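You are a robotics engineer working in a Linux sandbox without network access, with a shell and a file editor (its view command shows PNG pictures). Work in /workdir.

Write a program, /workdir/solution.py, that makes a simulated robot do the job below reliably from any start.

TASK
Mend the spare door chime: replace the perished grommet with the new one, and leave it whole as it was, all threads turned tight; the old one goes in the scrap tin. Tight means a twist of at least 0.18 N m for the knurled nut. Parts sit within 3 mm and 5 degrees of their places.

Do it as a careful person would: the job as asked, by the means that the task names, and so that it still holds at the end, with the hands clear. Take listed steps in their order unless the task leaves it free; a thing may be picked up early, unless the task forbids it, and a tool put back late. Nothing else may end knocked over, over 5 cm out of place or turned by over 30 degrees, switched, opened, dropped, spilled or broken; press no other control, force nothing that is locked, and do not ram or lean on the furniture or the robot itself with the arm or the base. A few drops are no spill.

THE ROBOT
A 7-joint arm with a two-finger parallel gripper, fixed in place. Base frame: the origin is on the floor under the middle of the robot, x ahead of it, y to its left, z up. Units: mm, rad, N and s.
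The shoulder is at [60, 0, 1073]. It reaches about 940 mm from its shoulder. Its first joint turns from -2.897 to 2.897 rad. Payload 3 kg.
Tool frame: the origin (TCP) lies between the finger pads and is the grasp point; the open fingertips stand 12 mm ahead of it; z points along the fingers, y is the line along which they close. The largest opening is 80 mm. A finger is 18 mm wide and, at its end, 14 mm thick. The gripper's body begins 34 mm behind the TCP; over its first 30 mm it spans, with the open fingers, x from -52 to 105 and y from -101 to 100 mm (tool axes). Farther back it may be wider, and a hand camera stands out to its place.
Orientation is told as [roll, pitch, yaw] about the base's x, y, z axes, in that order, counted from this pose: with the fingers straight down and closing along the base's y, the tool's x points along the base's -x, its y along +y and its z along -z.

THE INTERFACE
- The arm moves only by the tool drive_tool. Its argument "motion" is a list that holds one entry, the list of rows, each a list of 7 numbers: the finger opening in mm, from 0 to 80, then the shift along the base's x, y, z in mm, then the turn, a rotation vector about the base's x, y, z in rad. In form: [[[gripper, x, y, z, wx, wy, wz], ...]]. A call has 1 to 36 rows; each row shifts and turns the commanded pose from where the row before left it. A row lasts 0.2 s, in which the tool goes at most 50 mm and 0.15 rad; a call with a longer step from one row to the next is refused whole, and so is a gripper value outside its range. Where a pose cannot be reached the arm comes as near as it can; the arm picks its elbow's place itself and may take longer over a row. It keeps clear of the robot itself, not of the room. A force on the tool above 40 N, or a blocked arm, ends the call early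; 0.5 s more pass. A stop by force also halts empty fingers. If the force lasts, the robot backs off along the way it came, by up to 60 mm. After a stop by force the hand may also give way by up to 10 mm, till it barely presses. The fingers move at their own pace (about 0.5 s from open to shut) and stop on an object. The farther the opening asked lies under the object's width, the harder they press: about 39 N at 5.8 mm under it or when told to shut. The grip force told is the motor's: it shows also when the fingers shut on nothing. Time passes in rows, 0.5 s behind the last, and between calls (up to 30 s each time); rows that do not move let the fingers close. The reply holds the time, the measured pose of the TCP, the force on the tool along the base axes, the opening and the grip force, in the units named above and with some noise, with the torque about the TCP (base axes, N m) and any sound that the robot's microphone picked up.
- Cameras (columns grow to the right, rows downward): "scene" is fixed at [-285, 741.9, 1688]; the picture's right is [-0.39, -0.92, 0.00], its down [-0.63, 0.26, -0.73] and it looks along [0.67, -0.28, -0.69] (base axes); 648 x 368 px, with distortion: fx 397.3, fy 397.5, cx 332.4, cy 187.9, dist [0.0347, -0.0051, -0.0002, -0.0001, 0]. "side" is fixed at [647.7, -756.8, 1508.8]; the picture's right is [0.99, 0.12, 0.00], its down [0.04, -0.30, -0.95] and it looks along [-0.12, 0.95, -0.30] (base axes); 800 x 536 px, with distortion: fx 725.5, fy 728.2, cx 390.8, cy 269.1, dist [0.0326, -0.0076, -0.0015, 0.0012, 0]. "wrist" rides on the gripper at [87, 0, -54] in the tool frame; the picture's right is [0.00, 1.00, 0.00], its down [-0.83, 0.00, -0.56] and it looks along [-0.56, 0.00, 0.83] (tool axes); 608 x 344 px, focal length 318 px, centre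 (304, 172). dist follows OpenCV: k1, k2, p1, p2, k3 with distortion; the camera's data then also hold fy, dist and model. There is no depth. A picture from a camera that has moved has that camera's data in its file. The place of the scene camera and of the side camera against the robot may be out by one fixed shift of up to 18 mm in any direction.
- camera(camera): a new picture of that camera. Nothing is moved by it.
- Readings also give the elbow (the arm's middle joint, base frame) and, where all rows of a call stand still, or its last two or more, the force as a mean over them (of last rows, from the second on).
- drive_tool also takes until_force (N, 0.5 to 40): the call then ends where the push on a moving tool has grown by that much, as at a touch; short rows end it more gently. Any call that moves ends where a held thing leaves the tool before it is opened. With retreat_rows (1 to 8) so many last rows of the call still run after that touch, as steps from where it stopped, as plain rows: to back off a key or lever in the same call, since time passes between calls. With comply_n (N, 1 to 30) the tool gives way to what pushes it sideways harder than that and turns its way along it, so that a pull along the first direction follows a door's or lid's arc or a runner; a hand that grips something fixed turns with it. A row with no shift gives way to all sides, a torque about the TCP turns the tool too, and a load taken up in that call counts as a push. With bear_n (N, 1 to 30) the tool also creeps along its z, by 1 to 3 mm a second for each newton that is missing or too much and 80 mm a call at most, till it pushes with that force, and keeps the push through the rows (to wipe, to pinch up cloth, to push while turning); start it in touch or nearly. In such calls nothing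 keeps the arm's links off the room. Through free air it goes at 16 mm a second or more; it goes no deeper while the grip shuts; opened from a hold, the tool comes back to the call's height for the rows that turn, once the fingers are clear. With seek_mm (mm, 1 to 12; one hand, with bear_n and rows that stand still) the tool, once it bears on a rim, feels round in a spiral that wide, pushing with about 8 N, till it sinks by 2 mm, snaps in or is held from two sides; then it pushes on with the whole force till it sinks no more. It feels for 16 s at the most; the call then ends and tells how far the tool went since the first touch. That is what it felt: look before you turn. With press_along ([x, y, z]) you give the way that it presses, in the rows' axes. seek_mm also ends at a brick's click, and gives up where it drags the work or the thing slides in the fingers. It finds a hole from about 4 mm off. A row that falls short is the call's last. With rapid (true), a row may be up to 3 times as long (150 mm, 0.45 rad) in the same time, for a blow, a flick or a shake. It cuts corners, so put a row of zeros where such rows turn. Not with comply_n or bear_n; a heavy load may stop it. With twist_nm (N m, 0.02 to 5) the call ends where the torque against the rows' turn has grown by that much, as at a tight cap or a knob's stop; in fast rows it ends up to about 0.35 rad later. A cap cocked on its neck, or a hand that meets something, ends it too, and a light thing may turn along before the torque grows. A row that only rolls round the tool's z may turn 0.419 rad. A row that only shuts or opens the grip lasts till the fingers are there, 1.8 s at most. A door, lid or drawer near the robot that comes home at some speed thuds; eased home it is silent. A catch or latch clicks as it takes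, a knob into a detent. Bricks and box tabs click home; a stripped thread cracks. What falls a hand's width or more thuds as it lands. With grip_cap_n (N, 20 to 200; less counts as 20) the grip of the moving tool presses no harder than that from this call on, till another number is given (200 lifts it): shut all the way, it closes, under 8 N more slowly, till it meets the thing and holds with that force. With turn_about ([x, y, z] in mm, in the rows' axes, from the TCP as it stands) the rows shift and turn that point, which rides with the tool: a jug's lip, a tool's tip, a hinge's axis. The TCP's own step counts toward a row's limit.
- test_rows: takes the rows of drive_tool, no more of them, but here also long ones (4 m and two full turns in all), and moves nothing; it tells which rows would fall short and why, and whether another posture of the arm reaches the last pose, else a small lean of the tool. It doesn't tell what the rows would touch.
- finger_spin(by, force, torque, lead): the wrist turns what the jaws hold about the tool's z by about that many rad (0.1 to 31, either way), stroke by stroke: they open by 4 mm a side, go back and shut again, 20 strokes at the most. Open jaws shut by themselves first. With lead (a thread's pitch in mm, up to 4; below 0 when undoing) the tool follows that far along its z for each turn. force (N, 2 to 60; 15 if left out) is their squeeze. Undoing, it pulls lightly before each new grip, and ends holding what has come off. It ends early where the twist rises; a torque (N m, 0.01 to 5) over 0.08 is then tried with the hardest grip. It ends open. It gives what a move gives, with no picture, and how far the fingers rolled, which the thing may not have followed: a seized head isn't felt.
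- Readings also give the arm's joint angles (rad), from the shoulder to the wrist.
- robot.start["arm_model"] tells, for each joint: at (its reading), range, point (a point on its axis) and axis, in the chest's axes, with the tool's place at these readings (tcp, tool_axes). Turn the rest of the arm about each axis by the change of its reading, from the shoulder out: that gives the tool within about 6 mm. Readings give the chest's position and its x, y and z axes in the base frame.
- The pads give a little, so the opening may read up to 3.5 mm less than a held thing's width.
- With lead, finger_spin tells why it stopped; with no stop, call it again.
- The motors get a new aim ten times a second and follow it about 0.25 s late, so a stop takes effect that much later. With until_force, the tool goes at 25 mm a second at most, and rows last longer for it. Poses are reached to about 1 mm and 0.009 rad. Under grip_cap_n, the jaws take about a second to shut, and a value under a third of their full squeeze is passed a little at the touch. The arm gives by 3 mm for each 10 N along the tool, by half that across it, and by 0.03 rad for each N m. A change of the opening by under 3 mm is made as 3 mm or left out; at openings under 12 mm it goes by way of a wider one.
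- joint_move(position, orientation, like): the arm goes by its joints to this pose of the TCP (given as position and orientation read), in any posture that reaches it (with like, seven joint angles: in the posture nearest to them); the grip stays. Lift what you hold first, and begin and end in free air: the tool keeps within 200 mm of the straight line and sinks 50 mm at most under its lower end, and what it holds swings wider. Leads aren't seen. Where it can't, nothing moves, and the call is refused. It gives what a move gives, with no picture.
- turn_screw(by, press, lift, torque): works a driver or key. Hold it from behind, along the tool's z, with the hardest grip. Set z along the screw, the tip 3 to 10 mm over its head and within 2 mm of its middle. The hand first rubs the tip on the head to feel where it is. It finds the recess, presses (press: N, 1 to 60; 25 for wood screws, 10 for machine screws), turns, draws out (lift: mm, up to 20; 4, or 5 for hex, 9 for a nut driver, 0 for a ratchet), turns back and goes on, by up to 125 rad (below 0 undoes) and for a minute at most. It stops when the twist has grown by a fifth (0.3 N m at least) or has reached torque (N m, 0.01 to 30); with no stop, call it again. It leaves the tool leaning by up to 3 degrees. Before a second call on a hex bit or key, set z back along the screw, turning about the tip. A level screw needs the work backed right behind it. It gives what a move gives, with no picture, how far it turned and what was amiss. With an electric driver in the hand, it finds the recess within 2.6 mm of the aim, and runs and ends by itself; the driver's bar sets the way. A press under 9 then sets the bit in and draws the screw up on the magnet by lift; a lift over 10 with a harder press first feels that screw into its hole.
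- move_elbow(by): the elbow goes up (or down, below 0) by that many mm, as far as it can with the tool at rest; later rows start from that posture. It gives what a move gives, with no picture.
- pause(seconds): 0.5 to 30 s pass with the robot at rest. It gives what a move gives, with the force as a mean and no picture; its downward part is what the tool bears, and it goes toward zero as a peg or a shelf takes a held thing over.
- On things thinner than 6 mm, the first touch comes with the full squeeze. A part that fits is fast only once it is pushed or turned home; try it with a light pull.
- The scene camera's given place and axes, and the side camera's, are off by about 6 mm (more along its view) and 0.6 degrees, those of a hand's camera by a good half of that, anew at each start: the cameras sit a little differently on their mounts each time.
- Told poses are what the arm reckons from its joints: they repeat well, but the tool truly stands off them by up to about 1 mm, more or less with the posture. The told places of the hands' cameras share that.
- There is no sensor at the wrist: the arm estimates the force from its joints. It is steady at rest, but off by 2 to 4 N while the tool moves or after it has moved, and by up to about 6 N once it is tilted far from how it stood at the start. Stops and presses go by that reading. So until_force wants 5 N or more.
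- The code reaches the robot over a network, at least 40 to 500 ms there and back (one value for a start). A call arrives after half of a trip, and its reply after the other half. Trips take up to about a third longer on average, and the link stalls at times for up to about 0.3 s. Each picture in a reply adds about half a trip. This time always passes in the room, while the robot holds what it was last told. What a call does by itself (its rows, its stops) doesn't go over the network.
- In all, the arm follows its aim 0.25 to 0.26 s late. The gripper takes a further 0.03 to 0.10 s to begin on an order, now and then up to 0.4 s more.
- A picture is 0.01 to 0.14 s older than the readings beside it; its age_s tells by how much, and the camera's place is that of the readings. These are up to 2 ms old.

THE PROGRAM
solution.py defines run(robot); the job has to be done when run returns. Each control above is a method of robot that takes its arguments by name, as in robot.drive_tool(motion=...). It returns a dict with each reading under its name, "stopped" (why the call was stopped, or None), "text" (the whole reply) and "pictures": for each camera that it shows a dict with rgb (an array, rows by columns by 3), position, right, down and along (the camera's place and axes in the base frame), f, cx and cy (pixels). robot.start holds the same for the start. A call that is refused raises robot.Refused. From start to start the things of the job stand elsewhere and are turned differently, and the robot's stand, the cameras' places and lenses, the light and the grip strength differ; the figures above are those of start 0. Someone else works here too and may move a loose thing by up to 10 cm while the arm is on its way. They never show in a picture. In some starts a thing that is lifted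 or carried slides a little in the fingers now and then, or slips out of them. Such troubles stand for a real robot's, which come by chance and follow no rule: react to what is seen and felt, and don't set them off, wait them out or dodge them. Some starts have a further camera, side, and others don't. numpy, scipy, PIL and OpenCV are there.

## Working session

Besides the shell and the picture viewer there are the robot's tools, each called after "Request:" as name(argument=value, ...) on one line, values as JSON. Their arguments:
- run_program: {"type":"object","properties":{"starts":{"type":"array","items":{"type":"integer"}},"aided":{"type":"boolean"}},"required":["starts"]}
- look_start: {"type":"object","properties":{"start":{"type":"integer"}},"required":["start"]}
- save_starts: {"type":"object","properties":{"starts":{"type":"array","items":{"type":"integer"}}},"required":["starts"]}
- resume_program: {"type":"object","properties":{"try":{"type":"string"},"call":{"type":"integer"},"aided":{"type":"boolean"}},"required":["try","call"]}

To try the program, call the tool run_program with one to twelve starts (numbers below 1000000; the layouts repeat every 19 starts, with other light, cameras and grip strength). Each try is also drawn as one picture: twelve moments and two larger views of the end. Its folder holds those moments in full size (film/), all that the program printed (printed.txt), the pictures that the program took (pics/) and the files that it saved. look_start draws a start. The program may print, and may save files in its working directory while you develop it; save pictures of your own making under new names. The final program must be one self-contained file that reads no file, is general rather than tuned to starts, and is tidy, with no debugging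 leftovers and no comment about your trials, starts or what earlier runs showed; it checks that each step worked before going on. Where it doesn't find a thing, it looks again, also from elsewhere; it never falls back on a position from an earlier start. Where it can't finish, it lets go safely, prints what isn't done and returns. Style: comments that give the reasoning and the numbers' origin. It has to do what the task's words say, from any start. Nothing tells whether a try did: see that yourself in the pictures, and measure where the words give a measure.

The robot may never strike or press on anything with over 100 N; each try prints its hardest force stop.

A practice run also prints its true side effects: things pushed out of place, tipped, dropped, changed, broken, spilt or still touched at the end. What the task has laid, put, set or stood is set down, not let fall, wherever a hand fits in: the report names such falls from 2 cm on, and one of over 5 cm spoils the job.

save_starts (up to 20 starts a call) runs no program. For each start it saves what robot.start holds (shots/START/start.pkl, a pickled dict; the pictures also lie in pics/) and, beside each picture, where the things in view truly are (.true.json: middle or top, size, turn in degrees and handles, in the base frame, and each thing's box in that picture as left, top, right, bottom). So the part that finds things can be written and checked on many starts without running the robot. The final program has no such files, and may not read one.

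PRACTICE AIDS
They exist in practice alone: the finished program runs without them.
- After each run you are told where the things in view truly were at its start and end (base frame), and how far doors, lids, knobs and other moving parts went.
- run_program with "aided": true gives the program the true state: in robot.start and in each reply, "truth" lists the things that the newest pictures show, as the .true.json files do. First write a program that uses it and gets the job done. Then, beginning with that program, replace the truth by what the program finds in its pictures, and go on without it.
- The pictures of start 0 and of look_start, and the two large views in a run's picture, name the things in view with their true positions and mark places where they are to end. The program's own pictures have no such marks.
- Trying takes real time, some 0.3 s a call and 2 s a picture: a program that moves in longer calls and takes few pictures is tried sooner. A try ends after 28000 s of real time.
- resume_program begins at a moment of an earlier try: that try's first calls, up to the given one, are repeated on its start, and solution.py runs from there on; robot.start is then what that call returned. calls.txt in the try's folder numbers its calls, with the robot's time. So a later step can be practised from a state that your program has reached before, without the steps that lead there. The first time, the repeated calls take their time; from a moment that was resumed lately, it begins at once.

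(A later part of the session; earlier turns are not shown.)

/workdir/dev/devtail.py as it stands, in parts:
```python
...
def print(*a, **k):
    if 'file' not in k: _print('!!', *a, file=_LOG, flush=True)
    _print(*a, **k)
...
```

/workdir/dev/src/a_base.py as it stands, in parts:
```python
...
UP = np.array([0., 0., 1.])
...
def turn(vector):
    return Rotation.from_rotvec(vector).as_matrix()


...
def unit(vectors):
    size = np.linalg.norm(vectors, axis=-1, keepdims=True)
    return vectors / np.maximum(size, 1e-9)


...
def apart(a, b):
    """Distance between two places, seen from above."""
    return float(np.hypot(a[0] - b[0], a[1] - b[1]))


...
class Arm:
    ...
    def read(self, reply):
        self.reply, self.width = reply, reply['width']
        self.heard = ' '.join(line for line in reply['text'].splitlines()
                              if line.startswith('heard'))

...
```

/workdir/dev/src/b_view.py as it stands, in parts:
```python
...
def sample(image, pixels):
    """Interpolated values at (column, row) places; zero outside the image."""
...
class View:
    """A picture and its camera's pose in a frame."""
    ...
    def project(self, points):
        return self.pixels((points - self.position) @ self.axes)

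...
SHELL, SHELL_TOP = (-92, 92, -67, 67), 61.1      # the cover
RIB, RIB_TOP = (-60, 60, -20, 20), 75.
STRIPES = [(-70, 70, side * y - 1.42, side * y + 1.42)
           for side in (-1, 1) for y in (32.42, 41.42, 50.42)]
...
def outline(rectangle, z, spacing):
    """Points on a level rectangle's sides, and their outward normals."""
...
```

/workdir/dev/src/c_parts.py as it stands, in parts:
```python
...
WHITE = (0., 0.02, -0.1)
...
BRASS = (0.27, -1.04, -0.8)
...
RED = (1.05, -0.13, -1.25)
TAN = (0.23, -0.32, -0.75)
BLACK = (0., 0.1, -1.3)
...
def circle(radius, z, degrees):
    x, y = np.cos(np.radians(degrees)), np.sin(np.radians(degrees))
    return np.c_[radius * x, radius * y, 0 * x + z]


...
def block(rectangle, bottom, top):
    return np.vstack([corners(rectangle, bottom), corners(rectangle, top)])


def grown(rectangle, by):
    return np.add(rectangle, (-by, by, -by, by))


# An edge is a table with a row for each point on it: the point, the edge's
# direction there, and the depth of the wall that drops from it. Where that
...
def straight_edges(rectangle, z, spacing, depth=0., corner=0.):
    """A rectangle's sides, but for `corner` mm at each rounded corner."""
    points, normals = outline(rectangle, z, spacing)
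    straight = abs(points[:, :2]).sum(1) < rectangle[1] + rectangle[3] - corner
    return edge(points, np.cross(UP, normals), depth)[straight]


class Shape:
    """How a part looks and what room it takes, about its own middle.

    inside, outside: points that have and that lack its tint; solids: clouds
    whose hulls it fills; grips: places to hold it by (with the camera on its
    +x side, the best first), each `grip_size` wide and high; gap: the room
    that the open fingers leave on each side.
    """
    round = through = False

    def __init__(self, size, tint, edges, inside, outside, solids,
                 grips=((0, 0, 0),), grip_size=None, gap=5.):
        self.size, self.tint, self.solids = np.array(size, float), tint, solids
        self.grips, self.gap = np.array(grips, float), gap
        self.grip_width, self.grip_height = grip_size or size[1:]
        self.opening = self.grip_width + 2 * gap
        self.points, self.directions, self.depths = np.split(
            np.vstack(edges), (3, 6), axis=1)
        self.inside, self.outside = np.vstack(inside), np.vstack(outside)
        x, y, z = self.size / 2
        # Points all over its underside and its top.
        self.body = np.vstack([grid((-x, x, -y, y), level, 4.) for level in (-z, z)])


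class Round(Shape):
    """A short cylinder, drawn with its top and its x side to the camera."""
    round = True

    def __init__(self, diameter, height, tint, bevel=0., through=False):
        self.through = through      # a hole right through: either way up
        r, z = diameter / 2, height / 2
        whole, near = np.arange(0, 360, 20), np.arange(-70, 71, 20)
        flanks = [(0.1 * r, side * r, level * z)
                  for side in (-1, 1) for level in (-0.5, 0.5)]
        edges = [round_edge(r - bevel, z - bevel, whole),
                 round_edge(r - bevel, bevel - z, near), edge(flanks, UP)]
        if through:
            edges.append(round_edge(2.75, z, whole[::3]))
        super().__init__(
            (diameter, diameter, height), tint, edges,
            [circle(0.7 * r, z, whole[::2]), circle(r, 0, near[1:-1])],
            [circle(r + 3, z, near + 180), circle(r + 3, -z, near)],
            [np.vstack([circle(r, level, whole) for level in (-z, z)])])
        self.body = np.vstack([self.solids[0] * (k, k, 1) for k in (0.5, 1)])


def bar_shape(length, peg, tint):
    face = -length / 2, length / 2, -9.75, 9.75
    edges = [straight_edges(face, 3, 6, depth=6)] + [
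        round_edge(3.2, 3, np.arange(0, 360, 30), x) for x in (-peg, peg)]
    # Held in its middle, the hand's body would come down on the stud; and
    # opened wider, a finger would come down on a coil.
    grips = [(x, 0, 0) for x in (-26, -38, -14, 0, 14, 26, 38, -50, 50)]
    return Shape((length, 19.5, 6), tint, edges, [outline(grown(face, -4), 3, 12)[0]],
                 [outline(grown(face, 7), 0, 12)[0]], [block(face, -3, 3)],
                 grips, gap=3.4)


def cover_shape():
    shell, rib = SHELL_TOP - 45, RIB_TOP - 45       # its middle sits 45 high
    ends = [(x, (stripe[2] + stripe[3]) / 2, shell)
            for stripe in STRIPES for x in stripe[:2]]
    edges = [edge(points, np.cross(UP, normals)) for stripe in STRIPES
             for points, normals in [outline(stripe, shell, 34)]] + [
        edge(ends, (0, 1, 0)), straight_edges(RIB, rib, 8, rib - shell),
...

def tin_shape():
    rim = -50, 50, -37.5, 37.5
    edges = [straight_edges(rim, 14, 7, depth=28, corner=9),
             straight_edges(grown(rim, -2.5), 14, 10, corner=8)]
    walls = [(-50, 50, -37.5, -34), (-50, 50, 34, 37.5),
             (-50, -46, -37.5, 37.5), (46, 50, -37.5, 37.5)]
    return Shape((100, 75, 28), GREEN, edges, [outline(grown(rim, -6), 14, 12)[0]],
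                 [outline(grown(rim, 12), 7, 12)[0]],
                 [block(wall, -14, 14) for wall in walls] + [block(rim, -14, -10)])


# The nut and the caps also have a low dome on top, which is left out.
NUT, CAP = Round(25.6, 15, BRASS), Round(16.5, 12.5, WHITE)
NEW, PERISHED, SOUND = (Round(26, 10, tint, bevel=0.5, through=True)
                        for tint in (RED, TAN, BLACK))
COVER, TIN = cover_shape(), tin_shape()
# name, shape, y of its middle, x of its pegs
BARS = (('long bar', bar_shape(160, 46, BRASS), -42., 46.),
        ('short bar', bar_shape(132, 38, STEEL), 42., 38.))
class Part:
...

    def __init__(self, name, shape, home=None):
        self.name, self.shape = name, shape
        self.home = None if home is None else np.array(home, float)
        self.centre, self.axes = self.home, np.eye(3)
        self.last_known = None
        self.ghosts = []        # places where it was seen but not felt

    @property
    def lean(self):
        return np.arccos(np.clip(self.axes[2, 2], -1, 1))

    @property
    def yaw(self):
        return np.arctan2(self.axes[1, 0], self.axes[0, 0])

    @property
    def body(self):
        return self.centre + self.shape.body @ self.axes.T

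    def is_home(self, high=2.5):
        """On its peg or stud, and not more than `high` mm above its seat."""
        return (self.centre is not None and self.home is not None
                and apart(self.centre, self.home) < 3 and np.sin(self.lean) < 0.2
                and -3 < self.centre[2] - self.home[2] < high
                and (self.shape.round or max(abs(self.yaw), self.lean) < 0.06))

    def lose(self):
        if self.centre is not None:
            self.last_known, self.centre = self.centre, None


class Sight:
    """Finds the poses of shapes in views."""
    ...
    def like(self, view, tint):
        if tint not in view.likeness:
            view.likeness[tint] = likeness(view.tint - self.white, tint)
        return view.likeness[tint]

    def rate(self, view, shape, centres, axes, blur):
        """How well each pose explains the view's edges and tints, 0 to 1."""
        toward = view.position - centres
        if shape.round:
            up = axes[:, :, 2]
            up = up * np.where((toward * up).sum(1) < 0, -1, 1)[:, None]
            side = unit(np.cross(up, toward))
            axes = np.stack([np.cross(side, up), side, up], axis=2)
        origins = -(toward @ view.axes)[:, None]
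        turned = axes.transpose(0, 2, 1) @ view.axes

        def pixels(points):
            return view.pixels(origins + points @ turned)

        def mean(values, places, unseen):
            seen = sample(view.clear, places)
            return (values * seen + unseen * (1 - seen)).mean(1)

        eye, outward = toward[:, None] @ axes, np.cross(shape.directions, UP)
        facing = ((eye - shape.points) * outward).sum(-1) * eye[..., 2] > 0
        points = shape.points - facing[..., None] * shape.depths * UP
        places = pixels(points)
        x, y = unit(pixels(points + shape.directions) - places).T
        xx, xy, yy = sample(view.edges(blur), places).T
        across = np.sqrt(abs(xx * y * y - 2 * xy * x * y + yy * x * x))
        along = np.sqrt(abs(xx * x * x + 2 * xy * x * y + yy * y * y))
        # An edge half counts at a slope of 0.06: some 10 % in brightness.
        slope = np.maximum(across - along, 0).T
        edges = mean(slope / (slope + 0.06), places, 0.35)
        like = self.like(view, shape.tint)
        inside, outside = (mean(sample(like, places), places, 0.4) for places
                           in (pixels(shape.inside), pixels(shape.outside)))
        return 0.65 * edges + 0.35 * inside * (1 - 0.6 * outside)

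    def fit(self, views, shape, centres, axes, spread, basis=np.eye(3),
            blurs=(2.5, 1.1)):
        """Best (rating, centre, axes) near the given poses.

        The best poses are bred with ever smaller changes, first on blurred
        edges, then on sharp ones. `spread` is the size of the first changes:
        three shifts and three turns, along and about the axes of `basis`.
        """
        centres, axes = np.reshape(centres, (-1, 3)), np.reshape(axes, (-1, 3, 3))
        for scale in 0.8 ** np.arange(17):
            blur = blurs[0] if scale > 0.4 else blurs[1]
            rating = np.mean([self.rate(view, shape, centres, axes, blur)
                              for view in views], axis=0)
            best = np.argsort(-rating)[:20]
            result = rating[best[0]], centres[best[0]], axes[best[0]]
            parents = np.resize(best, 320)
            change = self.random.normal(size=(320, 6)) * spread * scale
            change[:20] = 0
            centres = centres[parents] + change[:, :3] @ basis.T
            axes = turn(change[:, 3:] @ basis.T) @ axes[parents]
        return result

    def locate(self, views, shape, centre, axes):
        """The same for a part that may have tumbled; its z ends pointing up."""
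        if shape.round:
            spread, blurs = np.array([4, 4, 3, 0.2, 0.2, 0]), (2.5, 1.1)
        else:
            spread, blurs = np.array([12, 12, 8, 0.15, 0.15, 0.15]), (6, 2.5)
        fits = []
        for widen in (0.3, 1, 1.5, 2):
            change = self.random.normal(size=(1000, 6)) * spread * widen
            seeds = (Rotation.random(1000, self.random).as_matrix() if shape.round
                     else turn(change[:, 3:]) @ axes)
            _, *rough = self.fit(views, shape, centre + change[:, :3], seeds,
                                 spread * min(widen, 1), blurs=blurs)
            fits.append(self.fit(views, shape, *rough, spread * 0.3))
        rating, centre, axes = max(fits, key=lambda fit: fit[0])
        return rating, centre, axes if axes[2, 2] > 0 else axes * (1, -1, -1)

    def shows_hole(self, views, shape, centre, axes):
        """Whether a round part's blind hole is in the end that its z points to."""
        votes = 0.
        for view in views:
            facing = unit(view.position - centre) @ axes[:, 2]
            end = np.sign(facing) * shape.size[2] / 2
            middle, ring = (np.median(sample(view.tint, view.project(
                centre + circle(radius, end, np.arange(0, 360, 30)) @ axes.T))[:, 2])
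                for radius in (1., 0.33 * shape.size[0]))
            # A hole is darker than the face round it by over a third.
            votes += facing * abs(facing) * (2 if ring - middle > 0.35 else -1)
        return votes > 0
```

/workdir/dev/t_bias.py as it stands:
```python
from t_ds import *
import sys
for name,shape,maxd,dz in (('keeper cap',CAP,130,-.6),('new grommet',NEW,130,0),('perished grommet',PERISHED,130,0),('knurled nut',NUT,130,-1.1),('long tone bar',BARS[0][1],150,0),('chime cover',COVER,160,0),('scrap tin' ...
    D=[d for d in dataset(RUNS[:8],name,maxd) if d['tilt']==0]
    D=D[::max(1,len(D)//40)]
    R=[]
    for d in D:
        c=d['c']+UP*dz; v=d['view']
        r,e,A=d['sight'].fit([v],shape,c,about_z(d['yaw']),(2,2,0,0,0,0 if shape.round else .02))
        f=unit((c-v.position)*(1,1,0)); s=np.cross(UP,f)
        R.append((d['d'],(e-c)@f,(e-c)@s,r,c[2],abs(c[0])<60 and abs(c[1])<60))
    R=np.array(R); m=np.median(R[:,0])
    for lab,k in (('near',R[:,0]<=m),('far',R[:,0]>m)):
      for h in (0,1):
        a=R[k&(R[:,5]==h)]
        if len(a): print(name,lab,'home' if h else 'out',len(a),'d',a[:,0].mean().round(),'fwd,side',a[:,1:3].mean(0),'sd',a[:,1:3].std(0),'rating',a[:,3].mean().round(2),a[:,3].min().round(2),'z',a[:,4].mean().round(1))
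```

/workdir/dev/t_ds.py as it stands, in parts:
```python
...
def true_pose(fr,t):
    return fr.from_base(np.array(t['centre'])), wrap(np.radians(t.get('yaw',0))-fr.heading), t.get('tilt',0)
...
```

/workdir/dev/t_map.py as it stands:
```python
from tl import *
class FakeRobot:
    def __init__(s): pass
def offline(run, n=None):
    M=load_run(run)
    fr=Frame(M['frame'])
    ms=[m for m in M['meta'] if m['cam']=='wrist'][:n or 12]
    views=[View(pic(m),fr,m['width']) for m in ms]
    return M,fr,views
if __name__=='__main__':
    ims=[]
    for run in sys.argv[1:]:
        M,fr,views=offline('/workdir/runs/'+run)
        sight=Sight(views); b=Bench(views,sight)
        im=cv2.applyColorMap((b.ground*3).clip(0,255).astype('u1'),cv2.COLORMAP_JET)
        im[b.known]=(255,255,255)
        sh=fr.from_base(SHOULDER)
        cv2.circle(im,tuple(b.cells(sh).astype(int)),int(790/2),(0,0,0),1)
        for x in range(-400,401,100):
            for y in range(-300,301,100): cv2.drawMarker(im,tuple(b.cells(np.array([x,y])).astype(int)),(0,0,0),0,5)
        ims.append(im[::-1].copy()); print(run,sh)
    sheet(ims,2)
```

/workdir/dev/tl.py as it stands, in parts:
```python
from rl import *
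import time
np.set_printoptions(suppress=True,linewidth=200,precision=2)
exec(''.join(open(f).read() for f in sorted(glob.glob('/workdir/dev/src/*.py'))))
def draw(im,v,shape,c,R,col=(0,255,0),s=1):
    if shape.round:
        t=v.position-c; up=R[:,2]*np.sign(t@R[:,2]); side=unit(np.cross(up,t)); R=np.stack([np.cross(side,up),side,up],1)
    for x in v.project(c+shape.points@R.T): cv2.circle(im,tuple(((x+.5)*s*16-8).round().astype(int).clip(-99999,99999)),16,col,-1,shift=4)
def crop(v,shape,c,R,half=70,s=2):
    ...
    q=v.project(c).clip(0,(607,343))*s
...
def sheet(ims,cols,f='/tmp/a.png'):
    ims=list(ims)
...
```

```bash
cd /workdir/dev && cat > t_ex.py <<'E'
# all close examinations of a run: (name, views, guess, truth)
from t_ds import *
NAMES={'knurled nut':'knurled nut','cover':'chime cover','new grommet':'new grommet','scrap tin':'scrap tin','old grommet':'perished grommet','keeper cap':'keeper cap','long bar':'long tone bar'}
SH={'knurled nut':NUT,'cover':COVER,'new grommet':NEW,'scrap tin':TIN,'old grommet':PERISHED,'keeper cap':CAP,'long bar':BARS[0][1]}
def exams(run):
    M,fr,views=offline('/workdir/runs/'+run); sight=Sight(views); ms=M['meta']; out=[]
    for i,m in enumerate(ms):
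        if 'examined' not in m or m['examined'][4] is None: continue
        name,c,a,ok,f=m['examined']
        grp=[m]
        for k in (1,2):
            p=ms[i-k]
            if 'examined' in p or 'held' in p or p['cam']!='wrist': break
            v=View(pic(p),fr,p['width'])
            if abs(np.linalg.norm(v.position-c)-150-SH[name].size[0]*.4)>12: break
            grp.insert(0,p)
        T=[true_pose(fr,t) for p in grp for t in p['truth'] or [] if t['name']==NAMES[name]]
        t=min(T,key=lambda t:np.linalg.norm(t[0]-c)) if T else None
        out.append(dict(run=run,i=i,n=m['n'],name=name,views=[View(pic(p),fr,p['width']) for p in grp],guess=(c,a),fit=f,true=t,sight=sight,next=View(pic(ms[i+1]),fr,ms[i+1]['width']) if i+1<len(ms) else None))
    return out
def raw(v,c,half,size):
    q=v.project(c).clip(0,(607,343))
    return cv2.resize(cv2.getRectSubPix(v.picture['rgb'][:,:,::-1].copy(),(2*half,2*half),(float(q[0]),float(q[1]))),(size,size),interpolation=cv2.INTER_CUBIC)
if __name__=='__main__':
    ims=[]
    e=[e for e in exams('025_start12') if e['name']=='old grommet'][1]
    ims+=[raw(v,e['true'][0],70,250) for v in e['views']+[e['next']]]
    for e in [e for e in exams('025_start11') if e['name']=='keeper cap' and e['true'][2]>80][2:7:4]:
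        ims+=[raw(v,e['true'][0],32,250) for v in e['views']+[e['next']]]
    sheet(ims,4)
E
python3 t_ex.py
```

```text
(no output)
```

View /tmp/a.png

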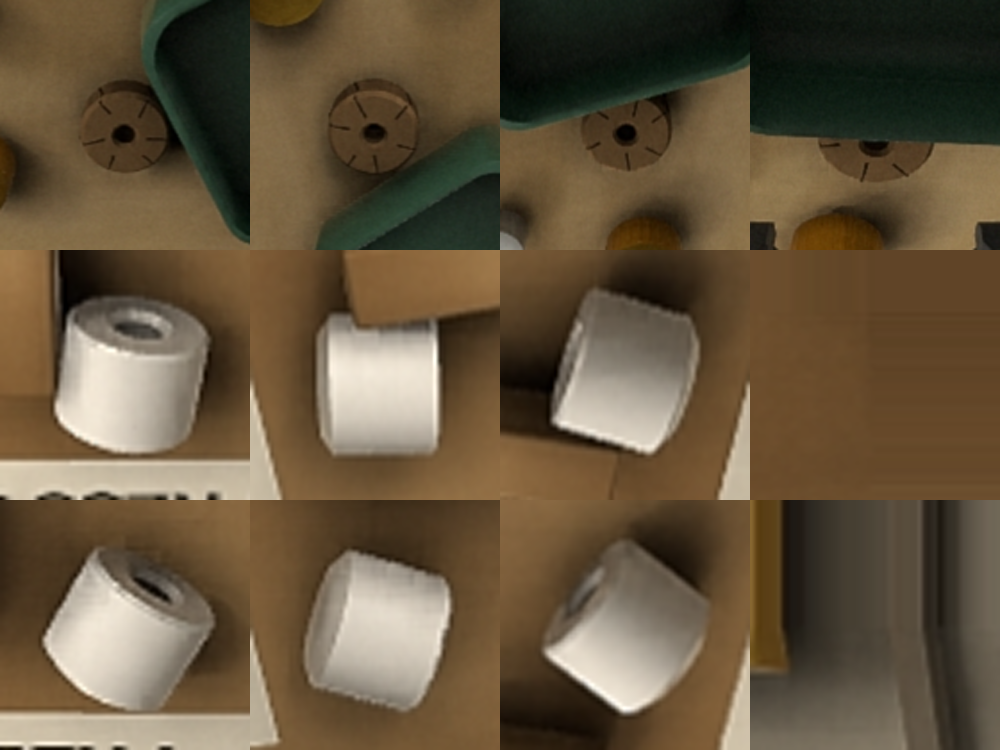

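```bash
cd /workdir/dev && python3 - <<'E'
s=open('src/c_parts.py').read()
a=s.index("# An edge is a table"); b=s.index("class Shape:")
s=s[:a]+'''# An edge is a table with a row for each point on it: the point, its stretch of
# the edge as a vector, the normals of the two faces that meet there, and how
# much it counts when both are in view. An outline counts 1, a hidden edge 0.
CREASE, MARKING = 0.3, 1.


def edge(points, stretches, one_face, other_face, weight=CREASE):
    columns = np.broadcast_arrays(points, stretches, one_face, other_face)
    return np.c_[np.hstack(columns), np.full(len(points), weight)]


def round_edge(radius, z, faces, weight=CREASE, x=0., count=24):
    """A circle's; each face's normal is given as (outward, upward)."""
    out = circle(1, 0, np.arange(count) * 360 / count)
    return edge(out * radius + (x, 0, z), np.cross(UP, out) * 2 * np.pi * radius / count,
                *(out * a + UP * b for a, b in faces), weight)


def hole_edge(radius, z, x=0.):
    return round_edge(radius, z, [(0, np.sign(z))] * 2, MARKING, x, 12)


def box_edges(rectangle, bottom, top, spacing, corner=0.):
    """A box's level edges, but for `corner` mm at each rounded corner."""
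    points, out = outline(rectangle, 0, spacing)
    straight = abs(points[:, :2]).sum(1) < rectangle[1] + rectangle[3] - corner
    return np.vstack([
        edge(points + UP * z, np.cross(UP, out) * spacing, out, face)[straight]
        for z, face in ((bottom, -UP), (top, UP))])


'''+s[b:]
s=s.replace('''        self.points, self.directions, self.depths = np.split(
            np.vstack(edges), (3, 6), axis=1)''','''        self.points, self.stretches, *self.faces, self.weights = np.split(
            np.vstack(edges), (3, 6, 9, 12), axis=1)''')
a=s.index("class Round(Shape):"); b=s.index("def tin_shape")
s=s[:a]+'''class Round(Shape):
    """A short cylinder with a hole, drawn with its x side to the camera.

    Its top rim is bevelled by `bevel` and its bottom rim a little.
    """
    round = True

    def __init__(self, diameter, height, tint, hole, bevel=0., through=False):
        self.through = through      # a hole right through: either way up
        r, z = diameter / 2, height / 2
        rims = [(r - 0.3, 0.3 - z, (0, -1), (1, 0))] + (
            [(r, z - bevel, (1, 0), (1, 1)), (r - bevel, z, (1, 1), (0, 1))] if bevel
            else [(r - 0.3, z - 0.3, (1, 0), (0, 1))])
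        edges = [round_edge(radius, level, faces) for radius, level, *faces in rims]
        edges += [hole_edge(hole, level) for level in (-z, z)[:1 + through]]
        flank = np.outer(np.linspace(-0.75, 0.75, 4), UP) * (z - bevel / 2) - UP * bevel / 2
        edges += [edge(flank + (0.06 * r, side * r, 0), UP * (height - bevel) / 4,
                       (1, side, 0), (-1, side, 0)) for side in (-1, 1)]
        whole, near = np.arange(0, 360, 20), np.arange(-75, 76, 30)
        super().__init__(
            (diameter, diameter, height), tint, edges,
            [circle(0.7 * r, 0.7 * z, whole[::2]), circle(0.8 * r, -0.4 * z, near)],
            [circle(r + 2.5, z + 2, near + 180), circle(r + 2.5, -z - 2, near),
             circle(r + 3, 0, np.array([-90, 90]))],
            [np.vstack([circle(r, level, whole) for level in (-z, z)])])
        self.body = np.vstack([self.solids[0] * (k, k, 1) for k in (0.5, 1)])


def bar_shape(length, peg, tint):
    face = -length / 2, length / 2, -9.75, 9.75
    edges = [box_edges(face, -3, 3, 6)] + [
        hole_edge(3.2, z, x) for x in (-peg, peg) for z in (-3, 3)]
    # Held in its middle, the hand's body would come down on the stud; and
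    # opened wider, a finger would come down on a coil.
    grips = [(x, 0, 0) for x in (-26, -38, -14, 0, 14, 26, 38, -50, 50)]
    return Shape((length, 19.5, 6), tint, edges, [outline(grown(face, -4), 3, 12)[0]],
                 [outline(grown(face, 7), 0, 12)[0]], [block(face, -3, 3)],
                 grips, gap=3.4)


def cover_shape():
    shell, rib = SHELL_TOP - 45, RIB_TOP - 45       # its middle sits 45 high
    edges = [box_edges(RIB, shell, rib, 10), box_edges(SHELL, -30, shell - 1, 20, 10)]
    for stripe in STRIPES:      # they count little, as they repeat every 9 mm
        points, out = outline(stripe, shell, 34)
        edges.append(edge(points, np.cross(UP, out) * 6, UP, UP, MARKING))
    return Shape((184, 134, 60), WHITE, edges,
                 [outline(grown(SHELL, -11), shell, 20)[0]],
                 [outline(grown(RIB, -5), rib, 12)[0]],
                 [block(SHELL, -30, shell), block(RIB, shell, rib)],
                 [(x, 0, rib - 6) for x in (0, -15, 15)], grip_size=(40, 12))


'''+s[b:]
s=s.replace('''    edges = [straight_edges(rim, 14, 7, depth=28, corner=9),
             straight_edges(grown(rim, -2.5), 14, 10, corner=8)]
''','''    points, out = outline(grown(rim, -2.5), 14, 10)
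    inner = edge(points, np.cross(UP, out) * 7, UP, UP, MARKING)
    edges = [box_edges(rim, -14, 14, 7, corner=9), inner[abs(points).sum(1) < 88]]
''')
a=s.index("# The nut and the caps also"); b=s.index("COVER, TIN =")
s=s[:a]+'''NUT = Round(25.6, 15, BRASS, hole=3.)       # without the low dome on its top
CAP = Round(16.5, 14, WHITE, hole=3.2, bevel=1.5)
NEW, PERISHED, SOUND = (Round(25.6, 10, tint, hole=2.75, through=True)
                        for tint in (RED, TAN, BLACK))
'''+s[b:]
a=s.index("    def is_home("); b=s.index("    def lose(")
s=s[:a]+'''    @property
    def slant(self):
        """How far its lean lifts its rim above its middle."""
        return (self.shape.body[:, :2] @ self.axes[2, :2]).max()

    def is_home(self, high=2.5):
        """On its peg or stud, and not more than `high` mm above its seat."""
        return (self.centre is not None and self.home is not None
                and apart(self.centre, self.home) < 3 and self.slant < 3
                and -3 < self.centre[2] - self.home[2] < high
                and (self.shape.round or abs(self.yaw) < 0.06))

'''+s[b:]
a=s.index("    def rate("); b=s.index("    def fit(")
s=s[:a]+'''    def rate(self, view, shape, centres, axes, blur):
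        """How well each pose explains the view's edges and tints, 0 to 1."""
        toward = view.position - centres
        if shape.round:
            up = axes[:, :, 2]
            side = unit(np.cross(up, toward))
            axes = np.stack([np.cross(side, up), side, up], axis=2)
        eye, turned = toward[:, None] @ axes, axes.transpose(0, 2, 1) @ view.axes

        def pixels(points):
            return view.pixels((points - eye) @ turned)

        def seen(values, places, otherwise):
            clear = sample(view.clear, places)
            return values * clear + otherwise * (1 - clear)

        places = pixels(shape.points)
        stretches = pixels(shape.points + 0.1 * shape.stretches) - places
        one, other = (((eye - shape.points) * face).sum(-1) > 0 for face in shape.faces)
        weights = np.linalg.norm(stretches, axis=-1) * (
            (one ^ other) + (one & other) * shape.weights.T) + 1e-9
        x, y = unit(stretches).T
        xx, xy, yy = sample(view.edges(blur), places).T
        across = np.sqrt(abs(xx * y * y - 2 * xy * x * y + yy * x * x))
        along = np.sqrt(abs(xx * x * x + 2 * xy * x * y + yy * y * y))
        # An edge half counts at a slope of 0.06: some 10 % in brightness.
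        slope = np.maximum(across - along, 0).T
        edges = np.average(seen(slope / (slope + 0.06), places, 0.35), 1, weights)
        # The tint points are laid out for a camera on the part's +z side.
        mirror = np.where(eye * UP < 0, -1, 1)
        inside, outside = (
            seen(sample(self.like(view, shape.tint), places), places, 0.4).mean(1)
            for places in (pixels(shape.inside * mirror), pixels(shape.outside * mirror)))
        return 0.65 * edges + 0.35 * inside * (1 - 0.6 * outside)

'''+s[b:]
a=s.index("    def locate("); b=s.index("    def shows_hole(")
s=s[:a]+'''    def locate(self, views, shape, centre, axes):
        """The same for a part that may have tumbled."""
        if shape.round:
            spread, blurs = np.array([4, 4, 3, 0.2, 0.2, 0]), (2.5, 1.1)
        else:
            spread, blurs = np.array([12, 12, 8, 0.15, 0.15, 0.15]), (6, 2.5)
        fits = []
        for widen in (0.3, 0.5, 1, 2):
            change = self.random.normal(size=(1000, 6)) * spread * widen
            seeds = (Rotation.random(1000, self.random).as_matrix() if shape.round
                     else turn(change[:, 3:]) @ axes)
            _, *rough = self.fit(views, shape, centre + change[:, :3], seeds,
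                                 spread * min(widen, 1), blurs=blurs)
            fits.append(self.fit(views, shape, *rough, spread * 0.3))
        rating, centre, axes = max(fits, key=lambda fit: fit[0])
        flipped = axes * (1, -1, -1)
        if not shape.round or shape.through:
            return rating, centre, axes if axes[2, 2] > 0 else flipped
        if self.shows_hole(views, shape, centre, axes):
            return self.fit(views, shape, centre, flipped, spread * 0.2)
        return rating, centre, axes

'''+s[b:]
open('src/c_parts.py','w').write(s)
E
sed -i 's/\(.keeper cap.,CAP,130,\)-.6/\10/' t_bias.py
cat > t_ex2.py <<'E'
from t_ex import *
import sys
only=sys.argv[1].split(','); 
for run in sum([sorted(os.path.basename(d) for d in glob.glob(f'/workdir/runs/{a}_*')) for a in sys.argv[2:]],[]):
    last=None
    for e in exams(run):
        if not any(o in e['name'] for o in only) or e['true'] is None: continue
        t=e['true']
        if last is not None and np.allclose(last,t[0],atol=.5) and np.linalg.norm(e['guess'][0]-t[0])<5: continue
        last=t[0] if np.linalg.norm(e['guess'][0]-t[0])<5 else None
        r,c,A=e['sight'].locate(e['views'],SH[e['name']],*e['guess'])
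        print(run[9:],e['n'],e['name'][-7:],len(e['views']),'old %.2f new %.2f'%(e['fit'][0],r),'err',(t[0]-c).round(1),'lean',round(np.degrees(np.arccos(A[2,2]))),'true',t[2])
E
(python3 t_ex2.py cap 025 > /tmp/o1 &  python3 t_bias.py > /tmp/o2; wait); cat /tmp/o1; cut -c1-110 /tmp/o2
```

```text
11 170 per cap 3 old 0.60 new 0.67 err [ 22.9 -25.2   7.9] lean 69 true 90
11 187 per cap 3 old 0.64 new 0.66 err [ 0.7  0.2 -1.3] lean 46 true 90
11 203 per cap 3 old 0.67 new 0.77 err [ 1.   0.6 -0.8] lean 94 true 90
11 266 per cap 3 old 0.67 new 0.78 err [-0.2  0.6 -0.9] lean 95 true 87
11 333 per cap 3 old 0.68 new 0.76 err [ 0.3  0.8 -0.5] lean 96 true 87
11 374 per cap 3 old 0.65 new 0.73 err [ 0.5  0.  -1.5] lean 95 true 87
11 414 per cap 3 old 0.67 new 0.79 err [ 0.8  0.5 -1.2] lean 96 true 87
11 454 per cap 3 old 0.65 new 0.75 err [ 0.7  0.5 -1.1] lean 95 true 87
11 911 per cap 3 old 0.71 new 0.73 err [-0.2  0.4 -0.9] lean 89 true 87
11 941 per cap 3 old 0.75 new 0.73 err [-0.6  1.  -2.7] lean 24 true 0
11 968 per cap 3 old 0.76 new 0.66 err [-0.7 -0.5 -1.4] lean 80 true 0
11 1013 per cap 3 old 0.79 new 0.75 err [ 0.5  0.4 -0.9] lean 0 true 0
11 1059 per cap 3 old 0.79 new 0.75 err [ 0.4  0.4 -1. ] lean 1 true 0
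2 227 per cap 3 old 0.76 new 0.74 err [-0.4  1.  -0.3] lean 3 true 0
7 219 per cap 3 old 0.62 new 0.64 err [-35.3   5.5   6.9] lean 67 true 0
7 569 per cap 3 old 0.78 new 0.74 err [ 0.2 -0.1 -1.7] lean 3 true 0
7 596 per cap 3 old 0.55 new 0.65 err [ 34.1 -29.3  -5.9] lean 66 true 0
7 615 per cap 3 old 0.61 new 0.63 err [ 34.1 -29.2  -5.8] lean 70 true 0
7 631 per cap 3 old 0.72 new 0.76 err [-0.5  0.4 -3.7] lean 22 true 0
keeper cap near out 16 d 107.0 fwd,side [-0.49  0.05] sd [0.77 0.44] rating 0.65 0.58 z 7.8
keeper cap near home 19 d 109.0 fwd,side [0.07 0.12] sd [0.41 0.38] rating 0.65 0.58 z 46.1
keeper cap far out 19 d 126.0 fwd,side [-0.34 -0.2 ] sd [0.35 0.43] rating 0.7 0.64 z 7.0
keeper cap far home 15 d 126.0 fwd,side [ 0.01 -0.3 ] sd [0.34 0.32] rating 0.72 0.71 z 46.0
new grommet near out 19 d 101.0 fwd,side [-0.06  0.22] sd [0.54 0.42] rating 0.74 0.6 z 6.3
new grommet far out 12 d 124.0 fwd,side [ 0.01 -0.02] sd [0.5  0.47] rating 0.8 0.66 z 7.9
new grommet far home 6 d 125.0 fwd,side [-1.11  0.2 ] sd [0.49 0.36] rating 0.76 0.69 z 28.0
perished grommet near out 5 d 106.0 fwd,side [-0.85 -0.47] sd [0.39 0.48] rating 0.54 0.52 z 95.1
perished grommet near home 12 d 109.0 fwd,side [-1.6  0.3] sd [0.37 0.7 ] rating 0.5 0.31 z 28.0
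perished grommet far out 3 d 126.0 fwd,side [ 0.27 -0.11] sd [0.27 0.52] rating 0.69 0.69 z 9.0
perished grommet far home 14 d 125.0 fwd,side [2.63 0.17] sd [5.17 0.62] rating 0.43 0.21 z 28.0
knurled nut near out 9 d 107.0 fwd,side [-0.5   0.28] sd [0.5  0.52] rating 0.56 0.51 z 8.0
knurled nut near home 9 d 107.0 fwd,side [-0.61  0.12] sd [0.61 0.65] rating 0.6 0.56 z 82.7
knurled nut far out 9 d 125.0 fwd,side [-0.61  0.06] sd [0.26 0.5 ] rating 0.71 0.68 z 7.9
knurled nut far home 9 d 125.0 fwd,side [-0.84 -0.06] sd [0.48 0.46] rating 0.68 0.66 z 82.8
long tone bar near out 12 d 103.0 fwd,side [ 0.03 -0.17] sd [0.42 0.32] rating 0.49 0.45 z 27.1
long tone bar near home 12 d 113.0 fwd,side [ 0.4  -0.08] sd [1.19 0.82] rating 0.52 0.47 z 36.0
long tone bar far out 2 d 123.0 fwd,side [-0.31 -0.08] sd [0.62 0.16] rating 0.52 0.51 z 26.6
long tone bar far home 21 d 140.0 fwd,side [-0.35 -0.05] sd [0.6  1.06] rating 0.64 0.48 z 36.0
chime cover near out 11 d 129.0 fwd,side [-0.1   0.03] sd [0.34 0.61] rating 0.59 0.51 z 30.0
chime cover near home 21 d 129.0 fwd,side [ 0.3  -0.06] sd [0.51 0.58] rating 0.59 0.48 z 45.0
chime cover far out 11 d 149.0 fwd,side [ 0.38 -0.23] sd [0.66 0.43] rating 0.67 0.64 z 30.0
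chime cover far home 21 d 152.0 fwd,side [ 0.28 -0.07] sd [0.74 0.44] rating 0.71 0.64 z 45.0
scrap tin near out 38 d 174.0 fwd,side [0.54 0.36] sd [1.   1.19] rating 0.61 0.49 z 14.0
scrap tin far out 38 d 226.0 fwd,side [ 0.65 -0.06] sd [1.08 0.94] rating 0.64 0.54 z 14.0
```

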